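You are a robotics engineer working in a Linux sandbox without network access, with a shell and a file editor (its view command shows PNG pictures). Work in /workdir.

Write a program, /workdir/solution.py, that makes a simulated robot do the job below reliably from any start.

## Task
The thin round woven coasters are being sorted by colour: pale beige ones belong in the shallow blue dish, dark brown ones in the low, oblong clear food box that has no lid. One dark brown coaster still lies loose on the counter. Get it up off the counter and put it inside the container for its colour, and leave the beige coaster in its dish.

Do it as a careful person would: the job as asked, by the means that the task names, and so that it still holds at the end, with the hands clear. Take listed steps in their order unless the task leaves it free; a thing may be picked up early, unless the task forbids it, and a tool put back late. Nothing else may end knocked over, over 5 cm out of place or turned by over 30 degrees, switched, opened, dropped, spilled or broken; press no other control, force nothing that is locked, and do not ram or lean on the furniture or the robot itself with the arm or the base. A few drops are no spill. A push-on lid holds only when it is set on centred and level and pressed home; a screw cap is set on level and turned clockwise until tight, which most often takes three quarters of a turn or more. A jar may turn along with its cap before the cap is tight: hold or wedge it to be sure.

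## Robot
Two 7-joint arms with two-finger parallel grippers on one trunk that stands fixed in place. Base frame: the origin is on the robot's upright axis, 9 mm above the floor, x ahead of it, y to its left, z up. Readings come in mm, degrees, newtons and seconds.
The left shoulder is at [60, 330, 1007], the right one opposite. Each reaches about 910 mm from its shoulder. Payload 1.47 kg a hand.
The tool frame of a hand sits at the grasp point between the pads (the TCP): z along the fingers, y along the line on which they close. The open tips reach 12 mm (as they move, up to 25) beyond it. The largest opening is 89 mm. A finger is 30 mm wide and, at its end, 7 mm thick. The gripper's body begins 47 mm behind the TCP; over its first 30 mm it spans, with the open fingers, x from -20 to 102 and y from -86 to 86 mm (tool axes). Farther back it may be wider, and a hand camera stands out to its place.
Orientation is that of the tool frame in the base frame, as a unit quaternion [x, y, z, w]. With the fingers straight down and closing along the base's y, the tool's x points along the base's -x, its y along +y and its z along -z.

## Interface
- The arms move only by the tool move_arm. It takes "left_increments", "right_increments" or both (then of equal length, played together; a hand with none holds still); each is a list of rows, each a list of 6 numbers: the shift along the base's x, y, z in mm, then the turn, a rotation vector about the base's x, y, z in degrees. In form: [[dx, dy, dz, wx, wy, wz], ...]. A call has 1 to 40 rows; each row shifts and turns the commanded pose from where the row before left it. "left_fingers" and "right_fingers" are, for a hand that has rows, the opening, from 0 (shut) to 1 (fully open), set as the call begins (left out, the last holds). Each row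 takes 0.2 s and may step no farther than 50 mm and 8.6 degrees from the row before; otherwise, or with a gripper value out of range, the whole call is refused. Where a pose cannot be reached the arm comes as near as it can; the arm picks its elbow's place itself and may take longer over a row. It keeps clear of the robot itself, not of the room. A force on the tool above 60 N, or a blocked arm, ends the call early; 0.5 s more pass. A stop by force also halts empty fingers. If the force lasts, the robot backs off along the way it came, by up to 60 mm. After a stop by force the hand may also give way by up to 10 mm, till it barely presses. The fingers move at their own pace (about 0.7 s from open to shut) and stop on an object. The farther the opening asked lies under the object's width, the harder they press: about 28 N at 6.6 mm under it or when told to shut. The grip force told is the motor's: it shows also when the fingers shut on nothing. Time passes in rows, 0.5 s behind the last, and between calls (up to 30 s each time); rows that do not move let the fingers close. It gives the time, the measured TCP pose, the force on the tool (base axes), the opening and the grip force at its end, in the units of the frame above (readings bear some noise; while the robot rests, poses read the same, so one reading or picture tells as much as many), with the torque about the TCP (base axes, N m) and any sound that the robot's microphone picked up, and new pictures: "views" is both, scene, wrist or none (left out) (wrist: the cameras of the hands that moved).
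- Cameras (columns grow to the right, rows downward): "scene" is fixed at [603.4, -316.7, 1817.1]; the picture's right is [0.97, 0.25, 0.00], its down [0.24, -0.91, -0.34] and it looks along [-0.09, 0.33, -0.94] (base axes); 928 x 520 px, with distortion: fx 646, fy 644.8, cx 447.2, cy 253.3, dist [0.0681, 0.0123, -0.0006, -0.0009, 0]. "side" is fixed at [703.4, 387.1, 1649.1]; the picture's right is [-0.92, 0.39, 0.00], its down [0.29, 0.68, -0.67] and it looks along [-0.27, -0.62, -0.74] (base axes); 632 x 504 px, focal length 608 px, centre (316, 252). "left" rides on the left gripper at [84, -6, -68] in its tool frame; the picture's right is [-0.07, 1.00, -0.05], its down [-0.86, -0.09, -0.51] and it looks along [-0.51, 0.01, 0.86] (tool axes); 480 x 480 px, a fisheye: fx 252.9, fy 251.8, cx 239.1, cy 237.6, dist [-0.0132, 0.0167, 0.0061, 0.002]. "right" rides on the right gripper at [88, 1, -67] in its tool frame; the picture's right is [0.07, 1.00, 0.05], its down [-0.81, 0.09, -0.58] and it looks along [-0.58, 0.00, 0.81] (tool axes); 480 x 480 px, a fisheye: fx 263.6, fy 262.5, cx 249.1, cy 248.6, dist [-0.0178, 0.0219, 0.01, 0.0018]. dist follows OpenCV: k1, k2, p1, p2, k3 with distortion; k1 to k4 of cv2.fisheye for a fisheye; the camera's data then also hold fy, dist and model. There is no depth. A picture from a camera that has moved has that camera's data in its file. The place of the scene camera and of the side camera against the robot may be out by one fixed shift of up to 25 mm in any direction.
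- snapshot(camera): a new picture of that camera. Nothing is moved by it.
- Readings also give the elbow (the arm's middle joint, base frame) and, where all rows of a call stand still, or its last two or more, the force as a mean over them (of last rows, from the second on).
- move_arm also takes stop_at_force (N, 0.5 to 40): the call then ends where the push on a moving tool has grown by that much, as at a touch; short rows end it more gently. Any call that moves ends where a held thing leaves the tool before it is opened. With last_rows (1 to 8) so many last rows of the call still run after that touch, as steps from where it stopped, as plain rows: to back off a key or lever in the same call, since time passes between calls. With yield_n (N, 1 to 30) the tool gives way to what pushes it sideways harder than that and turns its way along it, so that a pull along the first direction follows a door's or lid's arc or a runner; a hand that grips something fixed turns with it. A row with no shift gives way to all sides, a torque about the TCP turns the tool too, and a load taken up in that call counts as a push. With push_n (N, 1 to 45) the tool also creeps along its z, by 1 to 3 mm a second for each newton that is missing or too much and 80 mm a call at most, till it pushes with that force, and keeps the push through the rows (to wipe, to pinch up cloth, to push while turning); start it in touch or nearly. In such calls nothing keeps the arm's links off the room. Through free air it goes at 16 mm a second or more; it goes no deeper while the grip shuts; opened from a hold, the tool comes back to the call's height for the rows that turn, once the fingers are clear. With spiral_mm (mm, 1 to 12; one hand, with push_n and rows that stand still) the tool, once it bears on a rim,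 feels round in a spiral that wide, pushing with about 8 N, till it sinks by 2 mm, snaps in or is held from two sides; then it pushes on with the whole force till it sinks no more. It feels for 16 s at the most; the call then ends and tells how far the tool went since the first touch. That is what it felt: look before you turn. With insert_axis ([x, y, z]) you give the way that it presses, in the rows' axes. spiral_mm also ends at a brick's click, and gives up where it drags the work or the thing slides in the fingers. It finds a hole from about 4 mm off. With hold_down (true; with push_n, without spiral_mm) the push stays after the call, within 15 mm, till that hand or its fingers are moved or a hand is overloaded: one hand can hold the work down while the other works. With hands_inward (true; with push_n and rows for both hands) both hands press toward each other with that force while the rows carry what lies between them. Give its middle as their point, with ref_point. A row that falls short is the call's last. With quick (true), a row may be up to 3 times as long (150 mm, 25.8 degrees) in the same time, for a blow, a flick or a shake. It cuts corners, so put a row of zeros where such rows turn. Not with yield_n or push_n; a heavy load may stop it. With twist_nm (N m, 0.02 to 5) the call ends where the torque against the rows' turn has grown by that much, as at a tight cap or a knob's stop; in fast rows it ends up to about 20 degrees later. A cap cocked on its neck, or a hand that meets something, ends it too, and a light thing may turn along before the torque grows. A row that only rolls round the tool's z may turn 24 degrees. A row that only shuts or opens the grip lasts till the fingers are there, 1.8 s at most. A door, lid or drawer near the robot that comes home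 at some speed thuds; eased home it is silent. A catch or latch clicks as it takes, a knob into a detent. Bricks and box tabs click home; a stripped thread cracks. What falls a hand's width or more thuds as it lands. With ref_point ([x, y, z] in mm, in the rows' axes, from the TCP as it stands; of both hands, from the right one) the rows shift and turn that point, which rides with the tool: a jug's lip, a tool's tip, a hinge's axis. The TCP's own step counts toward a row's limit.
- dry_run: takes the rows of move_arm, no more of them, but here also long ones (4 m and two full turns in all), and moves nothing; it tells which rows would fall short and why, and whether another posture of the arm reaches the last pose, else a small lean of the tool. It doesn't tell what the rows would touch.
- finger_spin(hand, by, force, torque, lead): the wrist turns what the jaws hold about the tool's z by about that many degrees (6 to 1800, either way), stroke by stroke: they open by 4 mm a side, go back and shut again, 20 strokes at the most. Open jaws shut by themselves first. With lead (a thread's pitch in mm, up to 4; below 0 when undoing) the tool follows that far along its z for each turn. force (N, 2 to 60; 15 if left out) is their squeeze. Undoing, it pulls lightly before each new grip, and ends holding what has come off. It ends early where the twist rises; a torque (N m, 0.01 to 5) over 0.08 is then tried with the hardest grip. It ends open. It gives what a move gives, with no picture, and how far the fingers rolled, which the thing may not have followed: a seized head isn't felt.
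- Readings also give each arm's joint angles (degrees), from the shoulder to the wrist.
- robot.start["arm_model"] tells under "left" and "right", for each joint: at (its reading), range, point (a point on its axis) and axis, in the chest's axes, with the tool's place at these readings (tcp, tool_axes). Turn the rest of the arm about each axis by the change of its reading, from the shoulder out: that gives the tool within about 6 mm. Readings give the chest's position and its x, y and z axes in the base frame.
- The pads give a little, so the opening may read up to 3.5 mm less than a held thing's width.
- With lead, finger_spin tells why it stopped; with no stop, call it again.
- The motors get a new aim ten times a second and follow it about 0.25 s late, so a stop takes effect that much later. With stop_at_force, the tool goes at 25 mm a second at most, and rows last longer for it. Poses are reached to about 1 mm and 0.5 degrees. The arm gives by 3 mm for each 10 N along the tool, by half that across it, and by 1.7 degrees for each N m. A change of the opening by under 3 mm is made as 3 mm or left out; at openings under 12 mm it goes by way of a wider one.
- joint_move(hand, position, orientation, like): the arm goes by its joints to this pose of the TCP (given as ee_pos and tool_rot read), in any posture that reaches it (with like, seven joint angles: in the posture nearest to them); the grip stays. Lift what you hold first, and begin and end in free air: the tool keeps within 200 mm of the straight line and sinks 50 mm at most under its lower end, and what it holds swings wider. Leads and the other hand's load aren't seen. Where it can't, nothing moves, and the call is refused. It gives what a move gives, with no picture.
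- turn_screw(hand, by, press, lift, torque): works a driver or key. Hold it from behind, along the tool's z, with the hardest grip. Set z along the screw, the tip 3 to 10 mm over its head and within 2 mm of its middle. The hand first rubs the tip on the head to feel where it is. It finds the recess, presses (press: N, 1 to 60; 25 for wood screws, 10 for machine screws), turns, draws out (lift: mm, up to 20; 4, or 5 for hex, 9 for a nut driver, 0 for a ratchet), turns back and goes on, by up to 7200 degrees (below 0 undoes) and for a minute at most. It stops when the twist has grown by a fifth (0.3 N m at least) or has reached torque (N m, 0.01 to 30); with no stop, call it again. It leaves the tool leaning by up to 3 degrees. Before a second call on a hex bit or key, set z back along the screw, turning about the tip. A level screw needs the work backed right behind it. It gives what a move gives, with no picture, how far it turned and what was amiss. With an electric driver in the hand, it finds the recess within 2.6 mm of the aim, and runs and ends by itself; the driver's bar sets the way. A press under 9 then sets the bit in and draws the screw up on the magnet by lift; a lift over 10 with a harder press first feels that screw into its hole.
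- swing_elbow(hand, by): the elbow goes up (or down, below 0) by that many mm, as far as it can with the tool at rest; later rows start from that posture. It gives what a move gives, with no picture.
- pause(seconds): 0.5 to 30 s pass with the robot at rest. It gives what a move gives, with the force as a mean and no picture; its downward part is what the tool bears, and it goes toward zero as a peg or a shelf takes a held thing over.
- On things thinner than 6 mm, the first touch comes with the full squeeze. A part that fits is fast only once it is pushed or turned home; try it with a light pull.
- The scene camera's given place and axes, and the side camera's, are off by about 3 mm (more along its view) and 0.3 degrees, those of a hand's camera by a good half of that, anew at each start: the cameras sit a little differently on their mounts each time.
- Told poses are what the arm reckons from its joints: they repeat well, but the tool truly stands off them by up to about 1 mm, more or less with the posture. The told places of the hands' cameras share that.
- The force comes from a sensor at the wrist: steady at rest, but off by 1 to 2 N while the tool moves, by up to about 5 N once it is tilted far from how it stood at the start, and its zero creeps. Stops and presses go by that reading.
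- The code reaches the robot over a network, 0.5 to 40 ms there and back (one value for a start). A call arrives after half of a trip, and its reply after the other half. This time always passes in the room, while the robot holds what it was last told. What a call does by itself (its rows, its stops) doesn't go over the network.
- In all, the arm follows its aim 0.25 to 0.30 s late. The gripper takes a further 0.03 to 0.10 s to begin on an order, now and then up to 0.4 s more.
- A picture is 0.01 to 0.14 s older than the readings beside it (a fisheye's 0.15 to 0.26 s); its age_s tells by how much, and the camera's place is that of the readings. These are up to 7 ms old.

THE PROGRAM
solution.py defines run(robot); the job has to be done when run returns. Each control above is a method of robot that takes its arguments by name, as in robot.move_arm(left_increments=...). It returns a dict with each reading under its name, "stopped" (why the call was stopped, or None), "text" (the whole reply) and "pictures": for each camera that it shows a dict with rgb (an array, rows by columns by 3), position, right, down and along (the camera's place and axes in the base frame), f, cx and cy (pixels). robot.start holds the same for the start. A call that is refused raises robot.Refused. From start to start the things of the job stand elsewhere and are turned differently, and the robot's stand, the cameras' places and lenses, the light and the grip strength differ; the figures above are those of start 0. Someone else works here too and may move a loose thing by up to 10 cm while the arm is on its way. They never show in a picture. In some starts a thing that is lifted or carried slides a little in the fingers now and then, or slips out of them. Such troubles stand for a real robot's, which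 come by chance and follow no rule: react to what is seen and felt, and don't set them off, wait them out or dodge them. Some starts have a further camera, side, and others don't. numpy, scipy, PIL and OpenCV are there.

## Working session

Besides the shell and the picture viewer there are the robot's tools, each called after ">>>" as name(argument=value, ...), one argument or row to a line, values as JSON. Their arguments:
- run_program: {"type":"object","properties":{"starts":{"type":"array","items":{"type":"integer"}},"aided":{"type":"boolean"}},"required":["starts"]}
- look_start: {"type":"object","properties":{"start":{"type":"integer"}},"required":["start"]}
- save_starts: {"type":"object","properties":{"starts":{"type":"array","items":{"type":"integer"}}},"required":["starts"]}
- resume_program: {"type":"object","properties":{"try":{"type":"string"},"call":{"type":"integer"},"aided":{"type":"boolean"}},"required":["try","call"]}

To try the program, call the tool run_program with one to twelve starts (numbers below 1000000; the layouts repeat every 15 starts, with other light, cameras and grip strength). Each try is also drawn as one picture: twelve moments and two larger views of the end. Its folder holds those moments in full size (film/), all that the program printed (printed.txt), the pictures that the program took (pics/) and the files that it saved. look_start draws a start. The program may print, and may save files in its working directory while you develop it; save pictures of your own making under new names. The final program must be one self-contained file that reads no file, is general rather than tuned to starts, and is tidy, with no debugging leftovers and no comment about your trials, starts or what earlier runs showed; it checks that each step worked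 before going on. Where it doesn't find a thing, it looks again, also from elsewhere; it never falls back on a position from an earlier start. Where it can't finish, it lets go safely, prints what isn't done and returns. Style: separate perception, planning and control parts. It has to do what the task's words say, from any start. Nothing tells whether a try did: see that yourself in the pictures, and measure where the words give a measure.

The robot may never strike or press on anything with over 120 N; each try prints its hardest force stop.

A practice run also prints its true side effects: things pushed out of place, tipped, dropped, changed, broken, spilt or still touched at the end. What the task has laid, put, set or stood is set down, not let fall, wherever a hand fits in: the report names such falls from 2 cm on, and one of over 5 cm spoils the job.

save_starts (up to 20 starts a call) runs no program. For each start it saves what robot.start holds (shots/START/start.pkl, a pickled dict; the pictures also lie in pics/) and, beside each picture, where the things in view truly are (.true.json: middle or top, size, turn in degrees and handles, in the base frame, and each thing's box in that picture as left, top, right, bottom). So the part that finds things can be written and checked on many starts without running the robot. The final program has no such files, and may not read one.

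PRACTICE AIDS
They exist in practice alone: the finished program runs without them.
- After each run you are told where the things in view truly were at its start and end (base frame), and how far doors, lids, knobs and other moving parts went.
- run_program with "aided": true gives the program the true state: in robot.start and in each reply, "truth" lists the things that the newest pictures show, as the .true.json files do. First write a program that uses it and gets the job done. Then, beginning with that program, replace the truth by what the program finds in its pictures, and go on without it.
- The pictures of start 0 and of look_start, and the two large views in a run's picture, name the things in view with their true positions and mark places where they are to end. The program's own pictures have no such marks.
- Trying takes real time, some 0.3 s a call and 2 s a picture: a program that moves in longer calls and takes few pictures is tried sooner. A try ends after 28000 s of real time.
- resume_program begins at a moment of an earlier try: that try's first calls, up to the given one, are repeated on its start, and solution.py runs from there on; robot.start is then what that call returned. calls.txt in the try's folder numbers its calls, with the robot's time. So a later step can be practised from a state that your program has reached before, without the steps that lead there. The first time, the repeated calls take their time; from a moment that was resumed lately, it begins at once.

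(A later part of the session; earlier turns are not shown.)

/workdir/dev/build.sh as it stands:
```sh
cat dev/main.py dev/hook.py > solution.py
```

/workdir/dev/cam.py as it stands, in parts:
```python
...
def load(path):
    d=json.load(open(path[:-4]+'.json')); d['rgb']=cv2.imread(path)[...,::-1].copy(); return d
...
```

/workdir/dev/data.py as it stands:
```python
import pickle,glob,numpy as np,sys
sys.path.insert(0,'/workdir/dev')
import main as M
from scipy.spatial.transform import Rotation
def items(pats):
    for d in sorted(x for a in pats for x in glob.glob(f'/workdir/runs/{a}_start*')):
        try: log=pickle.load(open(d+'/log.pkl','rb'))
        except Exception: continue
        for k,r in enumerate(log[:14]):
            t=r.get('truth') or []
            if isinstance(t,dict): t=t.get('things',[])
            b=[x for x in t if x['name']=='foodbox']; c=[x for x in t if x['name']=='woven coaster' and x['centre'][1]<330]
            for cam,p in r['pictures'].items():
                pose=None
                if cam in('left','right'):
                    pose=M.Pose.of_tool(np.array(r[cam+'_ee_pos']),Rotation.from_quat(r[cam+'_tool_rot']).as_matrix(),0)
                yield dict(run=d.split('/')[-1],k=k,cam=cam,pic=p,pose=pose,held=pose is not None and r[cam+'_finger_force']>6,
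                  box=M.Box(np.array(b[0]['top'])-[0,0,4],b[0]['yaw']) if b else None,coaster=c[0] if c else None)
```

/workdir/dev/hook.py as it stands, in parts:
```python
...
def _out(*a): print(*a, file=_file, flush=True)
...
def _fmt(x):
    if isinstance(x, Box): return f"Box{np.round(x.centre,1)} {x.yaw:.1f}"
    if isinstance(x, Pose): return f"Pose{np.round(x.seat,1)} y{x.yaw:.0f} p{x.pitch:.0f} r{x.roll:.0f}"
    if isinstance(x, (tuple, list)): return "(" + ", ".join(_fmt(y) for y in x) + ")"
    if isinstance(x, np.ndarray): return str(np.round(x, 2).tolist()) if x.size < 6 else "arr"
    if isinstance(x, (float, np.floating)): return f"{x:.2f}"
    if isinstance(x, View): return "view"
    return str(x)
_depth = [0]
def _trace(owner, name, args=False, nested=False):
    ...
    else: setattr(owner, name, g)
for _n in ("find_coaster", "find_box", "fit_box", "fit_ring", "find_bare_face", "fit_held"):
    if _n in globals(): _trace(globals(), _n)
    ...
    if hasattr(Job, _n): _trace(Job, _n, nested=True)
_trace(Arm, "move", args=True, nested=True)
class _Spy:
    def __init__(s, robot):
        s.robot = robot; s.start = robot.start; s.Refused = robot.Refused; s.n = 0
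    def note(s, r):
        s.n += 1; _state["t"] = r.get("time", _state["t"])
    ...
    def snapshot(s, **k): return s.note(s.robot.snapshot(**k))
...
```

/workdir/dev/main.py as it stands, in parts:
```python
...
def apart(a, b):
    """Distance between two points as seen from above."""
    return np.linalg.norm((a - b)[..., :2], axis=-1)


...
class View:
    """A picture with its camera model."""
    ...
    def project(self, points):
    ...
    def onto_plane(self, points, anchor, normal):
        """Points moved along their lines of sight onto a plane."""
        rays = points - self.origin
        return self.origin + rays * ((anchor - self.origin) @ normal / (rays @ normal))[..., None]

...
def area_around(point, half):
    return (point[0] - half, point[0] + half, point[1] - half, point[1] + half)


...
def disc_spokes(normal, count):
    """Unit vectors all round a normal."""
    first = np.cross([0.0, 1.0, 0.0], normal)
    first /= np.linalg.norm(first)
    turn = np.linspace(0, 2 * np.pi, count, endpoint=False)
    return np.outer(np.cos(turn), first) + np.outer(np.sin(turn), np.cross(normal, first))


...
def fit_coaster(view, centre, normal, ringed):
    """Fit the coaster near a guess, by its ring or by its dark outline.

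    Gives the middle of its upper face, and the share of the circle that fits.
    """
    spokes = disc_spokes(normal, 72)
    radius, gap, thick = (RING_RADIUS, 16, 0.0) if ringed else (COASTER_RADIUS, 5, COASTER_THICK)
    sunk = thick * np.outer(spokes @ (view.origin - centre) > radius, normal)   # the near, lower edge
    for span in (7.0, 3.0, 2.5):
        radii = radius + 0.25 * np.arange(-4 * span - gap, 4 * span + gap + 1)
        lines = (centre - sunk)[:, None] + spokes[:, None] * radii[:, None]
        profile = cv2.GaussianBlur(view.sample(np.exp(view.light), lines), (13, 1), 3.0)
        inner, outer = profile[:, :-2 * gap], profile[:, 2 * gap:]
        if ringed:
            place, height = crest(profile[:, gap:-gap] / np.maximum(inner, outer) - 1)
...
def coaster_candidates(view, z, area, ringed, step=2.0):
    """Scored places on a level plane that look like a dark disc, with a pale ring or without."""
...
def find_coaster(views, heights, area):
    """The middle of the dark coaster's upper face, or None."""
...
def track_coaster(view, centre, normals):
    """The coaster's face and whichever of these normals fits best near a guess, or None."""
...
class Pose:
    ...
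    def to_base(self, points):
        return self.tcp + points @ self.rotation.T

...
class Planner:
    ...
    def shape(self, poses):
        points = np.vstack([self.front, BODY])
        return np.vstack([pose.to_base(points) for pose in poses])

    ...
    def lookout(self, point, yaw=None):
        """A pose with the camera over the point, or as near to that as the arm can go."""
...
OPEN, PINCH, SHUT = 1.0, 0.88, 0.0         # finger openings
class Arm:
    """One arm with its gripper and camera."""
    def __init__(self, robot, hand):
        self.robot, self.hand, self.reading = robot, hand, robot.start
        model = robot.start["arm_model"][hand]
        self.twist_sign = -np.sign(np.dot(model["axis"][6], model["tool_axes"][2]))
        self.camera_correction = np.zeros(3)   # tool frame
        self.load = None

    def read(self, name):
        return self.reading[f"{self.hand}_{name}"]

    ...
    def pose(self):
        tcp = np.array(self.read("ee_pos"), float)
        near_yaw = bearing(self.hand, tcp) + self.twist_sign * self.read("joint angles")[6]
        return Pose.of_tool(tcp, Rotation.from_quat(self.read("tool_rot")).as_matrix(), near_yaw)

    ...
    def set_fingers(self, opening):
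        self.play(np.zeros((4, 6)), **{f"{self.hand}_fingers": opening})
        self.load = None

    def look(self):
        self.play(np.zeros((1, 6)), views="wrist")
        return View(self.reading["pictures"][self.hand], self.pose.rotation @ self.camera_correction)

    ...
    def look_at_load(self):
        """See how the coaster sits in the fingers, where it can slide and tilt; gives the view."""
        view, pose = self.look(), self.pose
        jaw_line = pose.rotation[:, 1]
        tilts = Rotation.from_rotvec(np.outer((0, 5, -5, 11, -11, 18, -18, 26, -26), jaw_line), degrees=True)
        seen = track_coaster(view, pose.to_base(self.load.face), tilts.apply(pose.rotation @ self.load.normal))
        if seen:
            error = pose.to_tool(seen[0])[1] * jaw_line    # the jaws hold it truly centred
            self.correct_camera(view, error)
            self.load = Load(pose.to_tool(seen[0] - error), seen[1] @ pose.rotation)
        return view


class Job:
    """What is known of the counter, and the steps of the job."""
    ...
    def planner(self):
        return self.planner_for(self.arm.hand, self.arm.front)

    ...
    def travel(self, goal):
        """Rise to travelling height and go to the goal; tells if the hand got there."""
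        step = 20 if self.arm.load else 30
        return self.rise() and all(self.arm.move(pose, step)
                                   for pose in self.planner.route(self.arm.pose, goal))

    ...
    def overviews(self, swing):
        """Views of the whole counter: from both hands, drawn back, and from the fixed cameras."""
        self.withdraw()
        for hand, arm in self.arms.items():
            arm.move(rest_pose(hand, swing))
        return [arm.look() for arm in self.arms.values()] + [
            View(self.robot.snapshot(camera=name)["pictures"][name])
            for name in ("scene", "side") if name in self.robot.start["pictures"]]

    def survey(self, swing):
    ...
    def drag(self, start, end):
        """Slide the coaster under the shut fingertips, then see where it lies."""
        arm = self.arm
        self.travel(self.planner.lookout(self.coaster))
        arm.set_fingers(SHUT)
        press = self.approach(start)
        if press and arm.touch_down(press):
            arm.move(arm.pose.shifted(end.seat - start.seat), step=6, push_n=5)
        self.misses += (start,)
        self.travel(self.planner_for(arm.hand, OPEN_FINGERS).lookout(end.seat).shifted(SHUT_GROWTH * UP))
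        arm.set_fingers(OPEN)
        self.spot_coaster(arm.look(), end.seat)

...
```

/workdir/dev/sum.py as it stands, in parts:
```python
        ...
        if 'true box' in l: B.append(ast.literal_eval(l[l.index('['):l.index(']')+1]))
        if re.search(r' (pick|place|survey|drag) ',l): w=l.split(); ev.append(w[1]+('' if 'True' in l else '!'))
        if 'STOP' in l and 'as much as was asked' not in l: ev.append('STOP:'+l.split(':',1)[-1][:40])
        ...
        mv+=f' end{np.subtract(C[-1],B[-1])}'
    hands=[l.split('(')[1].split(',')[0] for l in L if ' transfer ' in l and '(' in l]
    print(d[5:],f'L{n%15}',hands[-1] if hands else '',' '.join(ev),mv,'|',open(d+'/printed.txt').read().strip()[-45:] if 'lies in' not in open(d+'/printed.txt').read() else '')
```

```bash
cd /workdir && python3 - <<'EOF'
s=open('dev/main.py').read()
s=s.replace("""        self.travel(self.planner.lookout(self.coaster))
        arm.set_fingers(SHUT)""","""        arm.set_fingers(SHUT)""")
s=s.replace("""        tilts = Rotation.from_rotvec(np.outer((0, 5, -5, 11, -11, 18, -18, 26, -26), jaw_line), degrees=True)
        seen = track_coaster(view, pose.to_base(self.load.face), tilts.apply(pose.rotation @ self.load.normal))
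""","""        tilts = Rotation.from_rotvec(np.outer((0, 5, -5, 11, -11, 18, -18, 26, -26), jaw_line), degrees=True)
        normals = tilts.apply(pose.rotation @ self.load.normal)
        seen = track_coaster(view, pose.to_base(self.load.face), normals)
""")
open('dev/main.py','w').write(s)
h=open('dev/hook.py').read()
i=h.index('for _n in ("find_coaster"'); j=h.index('_trace(Arm, "move"')
h=h[:i]+'''for _n in ("find_coaster", "find_box", "agreed_box", "track_coaster"): _trace(globals(), _n)
for _n in ("pick", "place", "survey", "drag", "put_back", "approach", "choose"): _trace(Job, _n, nested=True)
_lal = Arm.look_at_load
def _lal2(s):
    v = _lal(s); _out("       load", _fmt(s.load.face), "tilt", round(float(np.degrees(np.arctan2(s.load.normal[0], -s.load.normal[2]))), 1), "camera", _fmt(s.camera_correction)); return v
Arm.look_at_load = _lal2
_use = Job.use
def _use2(s, hand):
    _out("       hand", hand); return _use(s, hand)
Job.use = _use2
'''+h[j:]
h=h.replace('''    if isinstance(x, View): return "view"''','''    if isinstance(x, View): return "view"
    if callable(x): return x.__name__''')
open('dev/hook.py','w').write(h)
t=open('dev/sum.py').read()
t=t.replace("""        if re.search(r' (pick|place|survey|drag) ',l): w=l.split(); ev.append(w[1]+('' if 'True' in l else '!'))""",
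"""        if re.search(r' (pick|place|survey) ',l): w=l.split(); ev.append(w[1]+('' if 'True' in l else '!'))
        if re.search(r' (drag|put_back) ',l): ev.append(l.split()[1])
        if ' approach ' in l and 'None' in l: ev.append('approach!')""")
t=t.replace("""hands=[l.split('(')[1].split(',')[0] for l in L if ' transfer ' in l and '(' in l]""","""hands=[l.split()[1] for l in L if l.startswith('       hand')]""")
t=t.replace("hands[-1] if hands else ''","''.join(h[0] for k,h in enumerate(hands) if k==0 or h!=hands[k-1])")
open('dev/sum.py','w').write(t)
EOF
cat > dev/t14.py <<'EOF'
# plain-face detector: false positives on all logged views (true coaster present with its ring), and detection with the ring painted over
import sys; sys.path.insert(0,'/workdir/dev')
from data import *
import cv2, copy
def paint(it):
    v=M.View(it['pic']); c=np.array(it['coaster']['centre'],float)+[0,0,3]
    got=M.find_coaster([v],[c[2]],M.area_around(c,80))
    if got is None: return None,None
    poly=v.project(got+40*M.disc_spokes(M.UP,40)); rgb=np.array(it['pic']['rgb']).copy()
    m=np.zeros(rgb.shape[:2],np.uint8); cv2.fillPoly(m,[np.rint(poly).astype(np.int32)],1)
    col=np.percentile(rgb[m>0],30,axis=0); rgb[m>0]=np.clip(col+np.random.randn(m.sum(),3)*2,0,255)
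    p=dict(it['pic']); p['rgb']=rgb
    return M.View(p),got
n=0
for it in items(sys.argv[1:]):
    if it['coaster'] is None or it['held']: continue
    if it['pose'] is not None and it['pose'].seat[2]<it['coaster']['centre'][2]+40: continue
    v,got=paint(it)
    if v is None: continue
    far=it['pose'] is None or it['pose'].seat[2]>1150
    f=M.find_coaster([v],M.WORK_HEIGHTS if far else got[2]+np.array([2,29]),M.WORK_AREA if far else M.area_around(got,220))
    # everything else that passes
    others=[]
    for z in (M.WORK_HEIGHTS if far else [got[2]]):
        for s,g in M.coaster_candidates(v,z,M.WORK_AREA,False):
            if M.apart(g,v.onto_plane(got,g,M.UP))<30: continue
            c,sh=M.fit_coaster(v,g,M.UP,False)
            if sh>0.45: others.append((np.round(c).tolist(),round(float(s),2),round(sh,2)))
    print(it['run'],it['k'],it['cam'],'far' if far else 'near',None if f is None else np.round(f-got,1),None if f is None else round(M.fit_coaster(v,f,M.UP,False)[1],2),others[:2])
EOF
python3 dev/t14.py 011 2>&1 | head -120
```

```text
011_start0 0 left far [ 12.  -12.4 -14.5] 1.0 []
011_start0 1 right far [ 12.9  11.1 -15.9] 1.0 []
011_start0 2 scene far [  2.1   2.9 -10.1] 0.96 []
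011_start0 3 side far [  1.5  -7.7 -14.2] 0.99 []
011_start0 5 right near [ 0.2 -0.6 -3.2] 0.99 []
011_start0 9 right near [ 0.1 -0.1 -4.2] 1.0 []
011_start12 0 left far [ 4.7 -2.6 -9.5] 0.99 []
011_start12 1 right far [  6.6  17.2 -12.9] 0.97 []
011_start12 2 scene far [ -0.8   6.5 -15.9] 0.94 []
011_start12 3 side far [ -2.3  23.5 -18. ] 0.79 []
011_start12 4 left near [-0.   5.1 -5.4] 0.75 []
011_start12 5 left near [-1.4  0.1 -3.9] 0.92 []
011_start12 9 left near [ 0.   0.  -3.8] 1.0 []
011_start13 0 left far [ 4.3 -3.9 -9.5] 0.99 []
011_start13 1 right far [  6.1  15.  -13.1] 0.71 []
011_start13 2 scene far [ 1.4 -0.5 -8. ] 1.0 []
011_start13 3 side far [ 12.  -11.3 -15.4] 0.81 []
011_start13 4 left near [-0.1  3.3 -5.2] 0.68 []
011_start13 5 left near [-0.5  0.7 -3.4] 1.0 []
011_start13 9 left near [ 0.1  0.  -3.7] 1.0 []
011_start14 0 left far [  5.7  -6.1 -10.7] 0.99 []
011_start14 1 right far [  7.8  14.5 -14.7] 1.0 []
011_start14 2 scene far [ 0.6  0.7 -9.2] 0.92 []
011_start14 3 side far [  0.8 -12.2 -14.1] 0.93 []
011_start14 5 right near [-0.3 -1.1 -3.7] 0.93 []
011_start14 9 right near [ 0.1 -0.2 -4.2] 1.0 []
011_start15 0 left far [ 11.5 -11.9 -14.4] 0.99 []
011_start15 1 right far [ 16.3  14.1 -20. ] 0.97 []
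011_start15 2 scene far [  3.6  -4.3 -16. ] 1.0 []
011_start15 3 side far [  6.5  16.1 -18.8] 0.88 []
011_start15 5 right near [ 0.2 -0.7 -3.5] 0.96 []
011_start15 9 right near [ 0.  -0.1 -4.8] 1.0 []
011_start2 0 left far [  7.4  -5.  -11.5] 0.93 []
011_start2 1 right far [  9.8  16.9 -14.8] 0.99 []
011_start2 2 scene far [ 0.6  1.7 -7.6] 0.82 []
011_start2 3 side far [  1.6 -12.2 -14.7] 0.81 []
011_start2 4 right near [-1.6  5.6 -5.9] 0.71 []
011_start2 5 right near [ 0.5 -0.4 -2.7] 0.81 []
011_start2 9 right near [ 0.  -0.1 -4.6] 1.0 []
011_start4 0 left far [ 10.6  -9.  -16.8] 1.0 []
011_start4 1 right far [ 11.2  18.4 -17.8] 1.0 []
011_start4 2 scene far [ 1.   1.7 -8.5] 0.97 []
011_start4 3 side far [  1.4  -8.4 -16.4] 0.93 []
011_start4 4 right near [-1.2  3.3 -5.7] 0.9 []
011_start4 5 right near [ 0.2 -0.2 -2.9] 1.0 []
011_start4 9 right near [ 0.1 -0.1 -4.5] 1.0 []
011_start5 0 left far [  4.6  -4.3 -10.5] 0.96 []
011_start5 1 right far [  8.1  19.7 -17.8] 0.99 []
011_start5 2 scene far [  3.9   0.9 -11.2] 0.9 []
011_start5 3 side far [ -7.3  28.6 -27.4] 0.93 []
011_start5 4 right near [ 0.6  5.9 -6.3] 0.79 []
011_start5 5 right near [-0.1 -0.6 -3.3] 0.79 []
011_start5 8 right near [-0.6 -1.  -3.8] 0.88 []
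011_start5 12 right near [ 0.1 -0.1 -4.4] 1.0 []
011_start6 0 left far [  6.   -2.9 -10.4] 0.9 []
011_start6 1 right far [  7.8  17.7 -13.8] 0.99 []
011_start6 2 scene far [ 0.9  1.1 -6. ] 0.81 []
011_start6 3 side far [ -0.6  20.  -27.7] 0.96 []
011_start6 5 left near [-0.2 -1.  -3.3] 0.71 []
011_start6 9 left near [ 0.2 -0.1 -4.1] 1.0 []
011_start7 0 left far [  6.1  -5.8 -12.9] 0.97 []
011_start7 1 right far [  6.6  15.1 -13.4] 0.78 []
011_start7 2 scene far [ 0.1 -1.6 -9.5] 0.86 []
011_start7 3 side far [ -0.7  12.3 -19.6] 0.78 []
011_start7 4 left near None None []
011_start7 5 left near [-1.1 -1.5 -4.2] 0.81 []
011_start7 7 left near [-1.1 -0.4 -3.8] 0.82 []
011_start7 8 left near [-1.4  0.1 -4.1] 0.92 []
011_start7 12 left near [ 0.1 -0.1 -4.1] 1.0 []
011_start8 0 left far [  6.5  -5.2 -12.4] 1.0 []
011_start8 1 right far [  8.3  17.1 -15. ] 1.0 []
011_start8 2 scene far [  1.1  -1.7 -17.8] 0.96 []
011_start8 3 side far [  4.   16.7 -23. ] 0.9 []
011_start8 5 right near [-0.2 -0.7 -3.3] 0.92 []
011_start8 9 right near [-0.  -0.  -4.5] 1.0 []
011_start9 0 left far [ 10.6  -6.7 -11.8] 0.97 []
011_start9 1 right far [ 11.   12.8 -12.4] 1.0 []
011_start9 2 scene far [ 1.   0.4 -6.9] 0.9 []
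011_start9 3 side far [ -2.1  33.2 -27.5] 0.86 []
011_start9 5 left near [ 0.5 -0.2 -2.3] 0.85 []
011_start9 9 left near [ 0.2  0.  -3.8] 1.0 []
```

```bash
cd /workdir && sed -i 's/else (COASTER_RADIUS, 5, COASTER_THICK)/else (COASTER_RADIUS - 1, 5, COASTER_THICK)/' dev/main.py && sh dev/build.sh && python3 -c "import solution" && rm -f trace.txt && echo ok
```

```text
ok
```

>>> run_program(
  starts=[19,22,25,26],
  aided=true,
)

```text
start 19: the program ran to its end; ended at 80 s after 39 calls; force stops 0; side effects: none; picture: runs/014_start19/film.png
truly, at the start (base frame, mm): woven coaster middle [680.0, 101.0, 932.0], turned 69.0 degrees; foodbox top [750.0, -74.0, 933.0], turned -37.0 degrees
truly, at the end (base frame, mm): woven coaster middle [747.0, -75.0, 936.0], turned 87.0 degrees; foodbox top [750.0, -74.0, 933.0], turned -37.0 degrees; woven coaster middle [744.0, 366.0, 942.0], turned -89.0 degrees; shallow dish middle [744.0, 366.0, 944.0], turned -89.0 degrees
truly, parts that move: blender pulse button slides from 0 (shut) to 4 (open) mm: -0 at the start, -0 to -0 on the way, -0 at the end
The dark coaster lies in the food box.

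start 22: the program ran to its end; ended at 63 s after 30 calls; force stops 0; side effects: none; picture: runs/014_start22/film.png
truly, at the start (base frame, mm): woven coaster middle [623.0, 135.0, 921.0], turned 84.0 degrees; foodbox top [612.0, -32.0, 922.0], turned 59.0 degrees; food box middle [612.0, -32.0, 951.0], turned 59.0 degrees
truly, at the end (base frame, mm): woven coaster middle [612.0, -31.0, 925.0], turned 12.0 degrees; foodbox top [612.0, -32.0, 922.0], turned 59.0 degrees; woven coaster middle [740.0, 392.0, 932.0], turned -95.0 degrees; shallow dish middle [740.0, 392.0, 933.0], turned -95.0 degrees
The dark coaster lies in the food box.

start 25: the program ran to its end; ended at 64 s after 30 calls; force stops 0; side effects: none; picture: runs/014_start25/film.png
truly, at the start (base frame, mm): woven coaster middle [811.0, 138.0, 922.0], turned -75.0 degrees; foodbox top [692.0, -116.0, 923.0], turned 76.0 degrees; food box middle [692.0, -116.0, 951.0], turned 76.0 degrees
truly, at the end (base frame, mm): woven coaster middle [691.0, -115.0, 926.0], turned -76.0 degrees; foodbox top [692.0, -116.0, 923.0], turned 76.0 degrees; food box middle [692.0, -116.0, 951.0], turned 76.0 degrees
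The dark coaster lies in the food box.

start 26: the program ran to its end; ended at 81 s after 39 calls; force stops 0; side effects: none; picture: runs/014_start26/film.png
truly, at the start (base frame, mm): woven coaster middle [679.0, 104.0, 931.0], turned -176.0 degrees; foodbox top [711.0, -35.0, 932.0], turned -180.0 degrees; food box middle [711.0, -35.0, 960.0], turned -180.0 degrees
truly, at the end (base frame, mm): woven coaster middle [719.0, -35.0, 935.0], turned -168.0 degrees; foodbox top [711.0, -35.0, 932.0], turned -180.0 degrees
The dark coaster lies in the food box.
```

```bash
cd /workdir && python3 dev/sum.py 014 && cat runs/014_start26/trace.txt && cat runs/014_start25/trace.txt
```

```text
014_start19 L4 r survey pick! put_back pick place  coaster[680.0, 101.0]->[732.0, 153.0] end[-3. -1.  3.] | 
014_start22 L7 l survey pick place  end[0. 1. 3.] | 
014_start25 L10 l survey pick place  end[-1.  1.  3.] | 
014_start26 L11 l survey pick! put_back pick place  coaster[679.0, 104.0]->[744.0, 86.0] end[8. 0. 3.] | 
   6.7 move (Pose[ 430.  330. 1207.] y0 p55 r0) -> True [0.01s]
  13.3 move (Pose[ 430. -330. 1207.] y0 p55 r0) -> True [0.01s]
       true coaster [679.0, 104.0, 931.0] tilt 0
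       true box [711.0, -35.0, 932.0] -180.0
       true coaster [679.0, 104.0, 931.0] tilt 0
       true box [711.0, -35.0, 932.0] -180.0
       true coaster [679.0, 104.0, 931.0] tilt 0
       true box [711.0, -35.0, 932.0] -180.0
       true coaster [679.0, 104.0, 931.0] tilt 0
       true box [711.0, -35.0, 932.0] -180.0
  14.7 find_coaster  -> [683.22, 103.22, 941.54] [0.28s]
  14.7 find_box  -> (0.93, Box[723.4 -47.  926.4] -0.0) [1.01s]
  14.7 find_box  -> (0.89, Box[718.9 -25.3 923.1] -0.1) [1.01s]
  14.7 find_box  -> (0.97, Box[709.7 -42.3 944.2] 0.6) [0.99s]
  14.7 find_box  -> (0.77, Box[707.2 -28.1 934.3] 0.8) [0.97s]
  14.7 agreed_box  -> Box[709.7 -42.3 944.2] 0.6 [0.00s]
       hand left
  23.0 move (Pose[ 635.9   -0.1 1028.7] y-30 p15 r0, 30) -> True [0.01s]
       true coaster [679.0, 104.0, 931.0] tilt 0
       true box [711.0, -35.0, 932.0] -180.0
  23.8 find_box  -> (0.84, Box[715.5 -39.3 929.7] 180.1) [0.20s]
  25.5 move (Pose[ 603.3  132.3 1022.8] y-20 p15 r0, 30) -> True [0.00s]
       true coaster [679.0, 104.0, 931.0] tilt 0
       true box [711.0, -35.0, 932.0] -180.0
  26.3 find_coaster  -> [685.05, 100.91, 936.51] [0.03s]
  26.3 survey  -> True [4.79s]
       hand left
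  26.3 choose  -> (Pose[690.5  69.4 929.7] y-80 p35 r0, Pose[723.8 -44.3 955.1] y-90 p35 r4) [0.49s]
  29.7 move (Pose[ 690.5   69.4 1013. ] y-80 p35 r0, 30) -> True [0.01s]
       true coaster [679.0, 104.0, 931.0] tilt 0
       true box [711.0, -35.0, 932.0] -180.0
  30.5 find_coaster  -> [680.47, 97.99, 938.31] [0.03s]
  30.5 approach  -> Pose[686.   66.5 929.7] y-80 p35 r0 [0.07s]
  33.9 move (Pose[686.   66.5 941.7] y-80 p35 r0){'stop_at_force': 4} -> True [0.01s]
       STOP stopped in row 7 (left hand): the force on the tool changed by as much as was asked; the commanded pose now lies on the row's line, as far a
  35.8 move (Pose[686.   66.5 917.7] y-80 p35 r0){'step': 2, 'stop_at_force': 3} -> False [0.00s]
       true coaster [744.0, 86.0, 931.0] tilt 0
       true box [711.0, -35.0, 932.0] -180.0
  36.5 track_coaster  -> None [0.00s]
  36.5 pick  -> False [0.03s]
       fingers 1.0 88.8 0.0
  37.8 put_back  -> None [0.00s]
  39.8 move (Pose[ 686.3   66.  1013. ] y-80 p35 r0){'step': 12} -> True [0.00s]
  42.3 move (Pose[ 608.    99.  1022.8] y-23 p15 r0, 30) -> True [0.00s]
       true coaster [744.0, 86.0, 931.0] tilt 0
       true box [711.0, -35.0, 932.0] -180.0
  43.0 find_coaster  -> [749.2, 82.1, 936.25] [0.03s]
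       hand left
  43.0 choose  -> (Pose[748.2  50.1 929.7] y-92 p45 r0, Pose[723.8 -44.3 955.1] y-90 p35 r4) [0.37s]
  46.8 move (Pose[ 748.2   50.1 1020.7] y-92 p48 r8, 30) -> True [0.01s]
       true coaster [744.0, 86.0, 931.0] tilt 0
       true box [711.0, -35.0, 932.0] -180.0
  47.5 find_coaster  -> [743.37, 80.49, 939.27] [0.03s]
  47.5 approach  -> Pose[742.4  48.5 929.7] y-92 p45 r0 [0.06s]
  51.2 move (Pose[742.4  48.5 941.7] y-92 p45 r0){'stop_at_force': 4} -> True [0.00s]
       STOP stopped in row 9 (left hand): the force on the tool changed by as much as was asked; the commanded pose now lies on the row's line, as far a
  53.6 move (Pose[742.4  48.5 917.7] y-92 p45 r0){'step': 2, 'stop_at_force': 3} -> False [0.00s]
       true coaster [744.0, 86.0, 931.0] tilt 0
       true box [711.0, -35.0, 932.0] -180.0
  54.4 track_coaster  -> ([743.78, 80.47, 938.61], [0.0, 0.0, 1.0]) [0.01s]
  55.1 move (Pose[743.   47.9 930.1] y-92 p45 r-0) -> True [0.00s]
  57.6 move (Pose[744.   86.5 930.1] y-92 p45 r0){'step': 4} -> True [0.01s]
       fingers 0.88 88.8 23.9
  59.2 pick  -> True [0.04s]
  61.3 move (Pose[ 743.6   87.2 1017.9] y-92 p47 r6){'step': 12} -> True [0.00s]
  63.0 move (Pose[ 715.4   45.7 1041.6] y-90 p20 r11, 20) -> True [0.00s]
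       true coaster [716.0, 49.0, 1043.0] tilt 27
       true box [711.0, -35.0, 932.0] -180.0
  63.7 track_coaster  -> ([715.04, 42.96, 1045.54], [-0.18, -0.42, 0.89]) [0.11s]
       load [-10.23, -0.0, 9.3] tilt 45.0 camera [-2.41, 0.14, 2.4]
  63.7 find_box  -> (0.82, Box[710.4 -40.1 927.4] 0.4) [0.21s]
  65.7 move (Pose[ 717.9  -38.1 1024.9] y-90 p33 r9, 20) -> True [0.00s]
       true coaster [718.0, -35.0, 1026.0] tilt 15
       true box [711.0, -35.0, 932.0] -180.0
  66.4 track_coaster  -> ([717.11, -41.06, 1029.6], [-0.16, -0.21, 0.97]) [0.11s]
       load [-10.26, -0.0, 9.46] tilt 45.0 camera [-2.41, -0.16, 2.4]
  67.6 move (Pose[ 717.9  -38.  1025.1] y-90 p33 r9){'step': 10} -> True [0.00s]
  71.1 move (Pose[717.9 -38.  951.9] y-90 p30 r4){'stop_at_force': 4} -> True [0.01s]
  71.1 place  -> True [0.63s]
       fingers 1.0 88.8 0.0
  74.2 move (Pose[ 718.2  -38.2 1020.7] y-89 p33 r9){'step': 12} -> True [0.00s]
  76.9 move (Pose[ 636.5    1.9 1022.3] y-30 p15 r0, 30) -> True [0.01s]
       true coaster [719.0, -35.0, 935.0] tilt 0
       true box [711.0, -35.0, 932.0] -180.0
  77.6 find_box  -> (0.80, Box[714.  -38.1 926.8] 0.2) [0.20s]
  77.6 find_coaster  -> [722.61, -38.19, 937.17] [0.03s]
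  81.4 move (Pose[ 430.  330. 1207.] y0 p55 r0, 30) -> True [0.01s]
   6.6 move (Pose[ 430.  330. 1207.] y0 p55 r0) -> True [0.01s]
  13.1 move (Pose[ 430. -330. 1207.] y0 p55 r0) -> True [0.01s]
       true coaster [811.0, 138.0, 922.0] tilt 0
       true box [692.0, -116.0, 923.0] 76.0
       true coaster [811.0, 138.0, 922.0] tilt 0
       true box [692.0, -116.0, 923.0] 76.0
       true coaster [811.0, 138.0, 922.0] tilt 0
       true box [692.0, -116.0, 923.0] 76.0
       true coaster [811.0, 138.0, 922.0] tilt 0
       true box [692.0, -116.0, 923.0] 76.0
  14.6 find_coaster  -> [813.59, 138.68, 921.96] [0.27s]
  14.6 find_box  -> (0.70, Box[ 705.6 -132.4  902.6] 75.5) [1.02s]
  14.6 find_box  -> (1.00, Box[ 701.4 -111.4  910.8] 75.6) [0.99s]
  14.6 find_box  -> (1.00, Box[ 692.  -119.9  936.1] 75.8) [0.99s]
  14.6 find_box  -> (0.75, Box[ 691.5 -111.9  914.6] 75.7) [0.98s]
  14.6 agreed_box  -> Box[ 701.4 -111.4  910.8] 75.6 [0.00s]
       hand left
  23.3 move (Pose[ 631.4  -63.2 1009.1] y-35 p15 r0, 30) -> True [0.01s]
       true coaster [811.0, 138.0, 922.0] tilt 0
       true box [692.0, -116.0, 923.0] 76.0
  24.0 find_box  -> (1.00, Box[ 690.  -116.4  914.2] 75.6) [0.25s]
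  26.8 move (Pose[ 731.2  159.6 1007.3] y-14 p15 r0, 30) -> True [0.00s]
       true coaster [811.0, 138.0, 922.0] tilt 0
       true box [692.0, -116.0, 923.0] 76.0
  27.5 find_coaster  -> [809.14, 137.89, 921.16] [0.03s]
  27.5 survey  -> True [4.84s]
       hand left
  27.5 choose  -> (Pose[840.1 129.9 914.2] y-14 p40 r0, Pose[ 694.9 -117.6  933.7] y-14 p25 r-0) [0.30s]
  29.4 move (Pose[840.1 129.9 997.5] y-14 p40 r0, 30) -> True [0.00s]
       true coaster [811.0, 138.0, 922.0] tilt 0
       true box [692.0, -116.0, 923.0] 76.0
  30.1 find_coaster  -> [811.01, 137.36, 920.86] [0.04s]
  30.1 approach  -> Pose[842.  129.4 914.2] y-14 p40 r0 [0.07s]
  33.6 move (Pose[842.  129.4 926.2] y-14 p40 r0){'stop_at_force': 4} -> True [0.01s]
       STOP stopped in row 7 (left hand): the force on the tool changed by as much as was asked; the commanded pose now lies on the row's line, as far a
  35.5 move (Pose[842.  129.4 902.2] y-14 p40 r0){'step': 2, 'stop_at_force': 3} -> False [0.00s]
       true coaster [811.0, 138.0, 922.0] tilt 0
       true box [692.0, -116.0, 923.0] 76.0
  36.2 track_coaster  -> ([810.54, 137.49, 920.58], [0.0, 0.0, 1.0]) [0.01s]
  37.0 move (Pose[842.2 129.7 919.5] y-14 p40 r0) -> True [0.00s]
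  39.5 move (Pose[804.7 139.  919.5] y-14 p40 r0){'step': 4} -> True [0.01s]
       fingers 0.88 88.7 24.6
  41.0 pick  -> True [0.05s]
  43.0 move (Pose[ 805.   138.8 1002.9] y-15 p40 r-0){'step': 12} -> True [0.00s]
  46.7 move (Pose[ 607.7  -95.2 1029.5] y-14 p15 r0, 20) -> True [0.01s]
       true coaster [605.0, -92.0, 1033.0] tilt 25
       true box [692.0, -116.0, 923.0] 76.0
  47.5 track_coaster  -> ([606.18, -92.88, 1035.59], [0.41, -0.11, 0.91]) [0.10s]
       load [-14.94, 0.0, 5.02] tilt 40.0 camera [2.63, 0.71, -3.1]
  47.5 find_box  -> (1.00, Box[ 691.2 -117.9  917.8] 75.5) [0.21s]
  49.4 move (Pose[ 694.8 -118.8 1009. ] y-14 p31 r-2, 20) -> True [0.00s]
       true coaster [691.0, -116.0, 1013.0] tilt 9
       true box [692.0, -116.0, 923.0] 76.0
  50.1 track_coaster  -> ([690.78, -118.06, 1015.6], [0.17, 0.0, 0.99]) [0.09s]
       load [-15.18, -0.0, 4.8] tilt 40.0 camera [2.63, 0.89, -3.1]
  51.0 move (Pose[ 695.1 -118.9 1009. ] y-14 p31 r-2){'step': 10} -> True [0.00s]
  54.4 move (Pose[ 695.1 -118.9  937.6] y-14 p25 r-0){'stop_at_force': 4} -> True [0.01s]
  54.4 place  -> True [0.57s]
       fingers 1.0 88.7 0.0
  57.4 move (Pose[ 695.1 -118.6 1003.6] y-14 p30 r-2){'step': 12} -> True [0.00s]
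  59.0 move (Pose[ 621.9  -68.7 1011.8] y-35 p15 r0, 30) -> True [0.00s]
       true coaster [691.0, -115.0, 926.0] tilt 0
       true box [692.0, -116.0, 923.0] 76.0
  59.7 find_box  -> (1.00, Box[ 690.9 -118.3  917.6] 75.6) [0.22s]
  59.7 find_coaster  -> [690.16, -117.01, 928.36] [0.03s]
  63.9 move (Pose[ 430.  330. 1207.] y0 p55 r0, 30) -> True [0.01s]
```

```bash
cd /workdir && tail -5 runs/012_start25/calls.txt | cut -c1-200 && python3 - <<'EOF'
h=open('dev/hook.py').read()
h=h.replace("""        s.robot = robot; s.start = robot.start; s.Refused = robot.Refused; s.n = 0
""","""        s.robot = robot; s.start = dict(robot.start); s.Refused = robot.Refused; s.n = 0
        if "arm_model" not in s.start:
            s.start["arm_model"] = _pickle.load(open("/workdir/shots/0/start.pkl", "rb"))["arm_model"] if False else ARM_MODEL
            s.start["pictures"] = {"scene": None}
""")
import pickle
m=pickle.load(open('shots/0/start.pkl','rb'))['arm_model']
small={k:{'axis':[list(map(float,a)) for a in v['axis']],'tool_axes':[list(map(float,a)) for a in v['tool_axes']]} for k,v in m.items() if k in('left','right')}
h=h.replace('_pickle.load(open("/workdir/shots/0/start.pkl", "rb"))["arm_model"] if False else ARM_MODEL',repr(small))
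open('dev/hook.py','w').write(h)
EOF
sh dev/build.sh
```

```text
15 37.8 s move_arm
16 38.5 s move_arm
17 39.2 s move_arm
18 40.4 s move_arm
19 44.8 s move_arm
```

>>> resume_program(
  try="012_start25",
  call=19,
  aided=true,
)

```text
start 25: the program crashed; ended at 59 s after 8 calls; force stops 0; side effects: none; picture: runs/015_start25/film.png
truly, at the start (base frame, mm): woven coaster middle [811.0, 138.0, 922.0], turned -75.0 degrees; foodbox top [692.0, -116.0, 923.0], turned 76.0 degrees; food box middle [692.0, -116.0, 951.0], turned 76.0 degrees
truly, at the end (base frame, mm): woven coaster middle [861.0, 225.0, 922.0], turned -76.0 degrees; foodbox top [692.0, -116.0, 923.0], turned 76.0 degrees; woven coaster middle [835.0, 333.0, 932.0], turned -92.0 degrees; shallow dish middle [835.0, 333.0, 933.0], turned -92.0 degrees; tall plastic tub middle [1034.0, 104.0, 1055.0], turned -70.0 degrees; tall tub lid middle [1034.0, 104.0, 1195.0], turned -70.0 degrees; blender plug middle [1058.0, 468.0, 940.0], turned 169.0 degrees; food box middle [692.0, -116.0, 951.0], turned 76.0 degrees; blender pulse button middle [938.0, 603.0, 1009.0], slid to -0.0 (shut 0.0, open 4.0); blender high button middle [937.0, 623.0, 1009.0], slid to -0.0 (shut 0.0, open 4.0); blender medium button middle [936.0, 643.0, 1009.0], slid to -0.0 (shut 0.0, open 4.0)
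truly, parts that move: blender pulse button slides from 0 (shut) to 4 (open) mm: -0 at the start, -0 to -0 on the way, -0 at the end; blender high button slides from 0 (shut) to 4 (open) mm: -0 at the start, -0 to -0 on the way, -0 at the end; blender medium button slides from 0 (shut) to 4 (open) mm: -0 at the start, -0 to -0 on the way, -0 at the end
Traceback (most recent call last):
  File "solution.py", line 1012, in run
    try: _run(_Spy(robot))
         ~~~~^^^^^^^^^^^^^
  File "solution.py", line 936, in run
    reason = job.carry_out()
  File "solution.py", line 914, in carry_out
    if (self.coaster is None or self.box is None) and not any(map(self.survey, (0.0, 20.0, -20.0))):
                                                          ~~~^^^^^^^^^^^^^^^^^^^^^^^^^^^^^^^^^^^^^^
  File "solution.py", line 968, in g
    r = f(*a, **k)
  File "solution.py", line 795, in survey
    scene, (_, in_scene) = views[2], sightings[2]
                           ~~~~~^^^
IndexError: list index out of range
```

```bash
cd /workdir && python3 - <<'EOF'
s=open('dev/main.py').read()
s=s.replace("""        return [arm.look() for arm in self.arms.values()] + [
            View(self.robot.snapshot(camera=name)["pictures"][name])
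            for name in ("scene", "side") if name in self.robot.start["pictures"]]
""","""        fixed = ("scene", "side") if "side" in self.robot.start["pictures"] else ("scene",)
        return ([arm.look() for arm in self.arms.values()]
                + [View(self.robot.snapshot(camera=name)["pictures"][name]) for name in fixed])
""")
open('dev/main.py','w').write(s)
EOF
sh dev/build.sh
```

```text
(no output)
```

>>> resume_program(
  try="012_start25",
  call=19,
  aided=true,
)

```text
start 25: the program ran to its end; ended at 224 s after 96 calls; force stops 0; side effects: none; picture: runs/016_start25/film.png
truly, at the start (base frame, mm): woven coaster middle [811.0, 138.0, 922.0], turned -75.0 degrees; foodbox top [692.0, -116.0, 923.0], turned 76.0 degrees; food box middle [692.0, -116.0, 951.0], turned 76.0 degrees
truly, at the end (base frame, mm): woven coaster middle [864.0, 218.0, 922.0], turned -83.0 degrees; foodbox top [692.0, -116.0, 923.0], turned 76.0 degrees; food box middle [692.0, -116.0, 951.0], turned 76.0 degrees
truly, parts that move: blender pulse button slides from 0 (shut) to 4 (open) mm: -0 at the start, -0 to -0 on the way, -0 at the end; blender high button slides from 0 (shut) to 4 (open) mm: -0 at the start, -0 to -0 on the way, -0 at the end; blender medium button slides from 0 (shut) to 4 (open) mm: -0 at the start, -0 to -0 on the way, -0 at the end; blender low button slides from 0 (shut) to 4 (open) mm: -0 at the start, -0 to -0 on the way, -0 at the end
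Not done: the dark coaster wasn't seen to lie in the food box, as every attempt has failed.
```

```bash
cd /workdir && grep -v "true box" runs/016_start25/trace.txt | cut -c1-170 | sed -n 10,90p
```

```text
  47.8 agreed_box  -> Box[ 701.3 -111.5  911.1] 75.6 [0.00s]
       hand left
  55.1 move (Pose[ 631.3  -63.3 1010.2] y-35 p15 r0, 30) -> True [0.01s]
       true coaster [861.0, 225.0, 922.0] tilt 0
  55.8 find_box  -> (1.00, Box[ 689.7 -116.4  914.1] 75.6) [0.20s]
  59.1 move (Pose[ 779.1  236.8 1007.3] y-7 p18 r0, 30) -> True [0.00s]
       true coaster [861.0, 225.0, 922.0] tilt 0
  59.8 find_coaster  -> [860.34, 224.21, 921.0] [0.03s]
  59.8 survey  -> True [3.73s]
  59.8 choose  -> None [0.30s]
       hand left
  59.8 choose  -> (Pose[851.9 220.7 929.3] y22 p45 r0, Pose[839.7 151.8 929.3] y22 p45 r0) [0.05s]
       fingers 0.0 0.0 22.8
  65.1 move (Pose[ 851.9  220.7 1006.7] y22 p45 r0, 30) -> True [0.01s]
       true coaster [861.0, 225.0, 922.0] tilt 0
  65.8 find_coaster  -> None [0.05s]
  65.8 approach  -> None [0.08s]
  68.2 move (Pose[ 756.8  170.7 1020.3] y-13 p15 r0, 30) -> True [0.01s]
       fingers 1.0 88.7 0.1
       true coaster [861.0, 225.0, 922.0] tilt 0
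  71.7 find_coaster  -> [860.43, 224.71, 920.8] [0.04s]
  71.7 drag  -> None [0.16s]
  71.7 choose  -> None [0.29s]
       hand left
  71.7 choose  -> (Pose[854.  225.6 931.4] y-7 p30 r0, Pose[841.8 156.6 931.4] y-7 p30 r0) [0.05s]
       fingers 0.0 0.0 22.8
  75.6 move (Pose[ 854.   225.6 1007.9] y-7 p36 r0, 30) -> True [0.00s]
       true coaster [861.0, 225.0, 922.0] tilt 0
  76.3 find_coaster  -> [861.49, 224.37, 920.52] [0.03s]
  76.3 approach  -> Pose[855.  225.2 931.4] y-7 p30 r0 [0.06s]
  79.6 move (Pose[855.  225.2 943.4] y-7 p30 r0){'stop_at_force': 4} -> True [0.00s]
       STOP stopped in row 7 (left hand): the force on the tool changed by as much as was asked; the commanded pose now lies on the row's line, as far a
  81.7 move (Pose[855.  225.2 919.4] y-7 p30 r0){'step': 2, 'stop_at_force': 3} -> False [0.00s]
  84.6 move (Pose[842.5 156.4 934.9] y-7 p30 r-0){'step': 6, 'push_n': 5} -> False [0.01s]
  86.5 move (Pose[ 846.2  156.5 1008. ] y-8 p36 r-0){'step': 12} -> True [0.00s]
  87.9 move (Pose[ 758.8  175.  1020.3] y-13 p15 r0, 30) -> True [0.00s]
       fingers 1.0 88.7 0.1
       true coaster [862.0, 227.0, 922.0] tilt 0
  90.5 find_coaster  -> [860.94, 225.94, 920.84] [0.03s]
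  90.5 drag  -> None [0.14s]
  90.5 choose  -> None [0.29s]
       hand left
  90.5 choose  -> (Pose[852.5 222.4 929.3] y23 p45 r0, Pose[840.3 153.5 929.3] y23 p45 r0) [0.05s]
       fingers 0.0 0.0 23.0
  95.4 move (Pose[ 852.5  222.4 1006.7] y23 p45 r0, 30) -> True [0.01s]
       true coaster [862.0, 227.0, 922.0] tilt 0
  96.1 find_coaster  -> None [0.05s]
  96.1 approach  -> None [0.08s]
  98.7 move (Pose[ 757.4  172.2 1020.3] y-13 p15 r0, 30) -> True [0.01s]
       fingers 1.0 88.7 0.0
       true coaster [862.0, 227.0, 922.0] tilt 0
 101.4 find_coaster  -> [861.05, 226.13, 920.72] [0.04s]
 101.4 drag  -> None [0.16s]
 101.4 choose  -> None [0.29s]
       hand left
 101.4 choose  -> (Pose[854.6 227.  931.4] y-7 p30 r0, Pose[842.5 158.  931.4] y-7 p30 r0) [0.06s]
       fingers 0.0 0.0 22.8
 105.2 move (Pose[ 854.6  227.  1007.9] y-7 p36 r-0, 30) -> True [0.00s]
       true coaster [862.0, 227.0, 922.0] tilt 0
 106.0 find_coaster  -> [862.35, 225.59, 920.46] [0.03s]
 106.0 approach  -> Pose[855.9 226.4 931.4] y-7 p30 r0 [0.06s]
 109.1 move (Pose[855.9 226.4 943.4] y-7 p30 r0){'stop_at_force': 4} -> True [0.01s]
       STOP stopped in row 7 (left hand): the force on the tool changed by as much as was asked; the commanded pose now lies on the row's line, as far a
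 111.1 move (Pose[855.9 226.4 919.4] y-7 p30 r0){'step': 2, 'stop_at_force': 3} -> False [0.00s]
 114.0 move (Pose[843.9 158.2 935.1] y-8 p30 r-0){'step': 6, 'push_n': 5} -> False [0.01s]
 115.9 move (Pose[ 846.5  157.8 1008. ] y-8 p36 r-0){'step': 12} -> True [0.00s]
 117.4 move (Pose[ 759.4  176.3 1020.3] y-12 p15 r0, 30) -> True [0.00s]
       fingers 1.0 88.7 0.0
       true coaster [863.0, 225.0, 922.0] tilt 0
 120.1 find_coaster  -> [862.26, 224.1, 920.75] [0.04s]
 120.1 drag  -> None [0.15s]
 120.1 choose  -> None [0.28s]
       hand left
 120.1 choose  -> (Pose[853.8 220.6 929.3] y22 p45 r0, Pose[841.6 151.6 929.3] y22 p45 r0) [0.05s]
       fingers 0.0 0.0 21.8
 125.5 move (Pose[ 853.8  220.6 1006.7] y22 p45 r0, 30) -> True [0.01s]
       true coaster [863.0, 225.0, 922.0] tilt 0
 127.0 find_coaster  -> None [0.05s]
 127.0 approach  -> None [0.08s]
 129.4 move (Pose[ 758.7  170.6 1020.3] y-13 p15 r0, 30) -> True [0.01s]
       fingers 1.0 88.7 0.0
```

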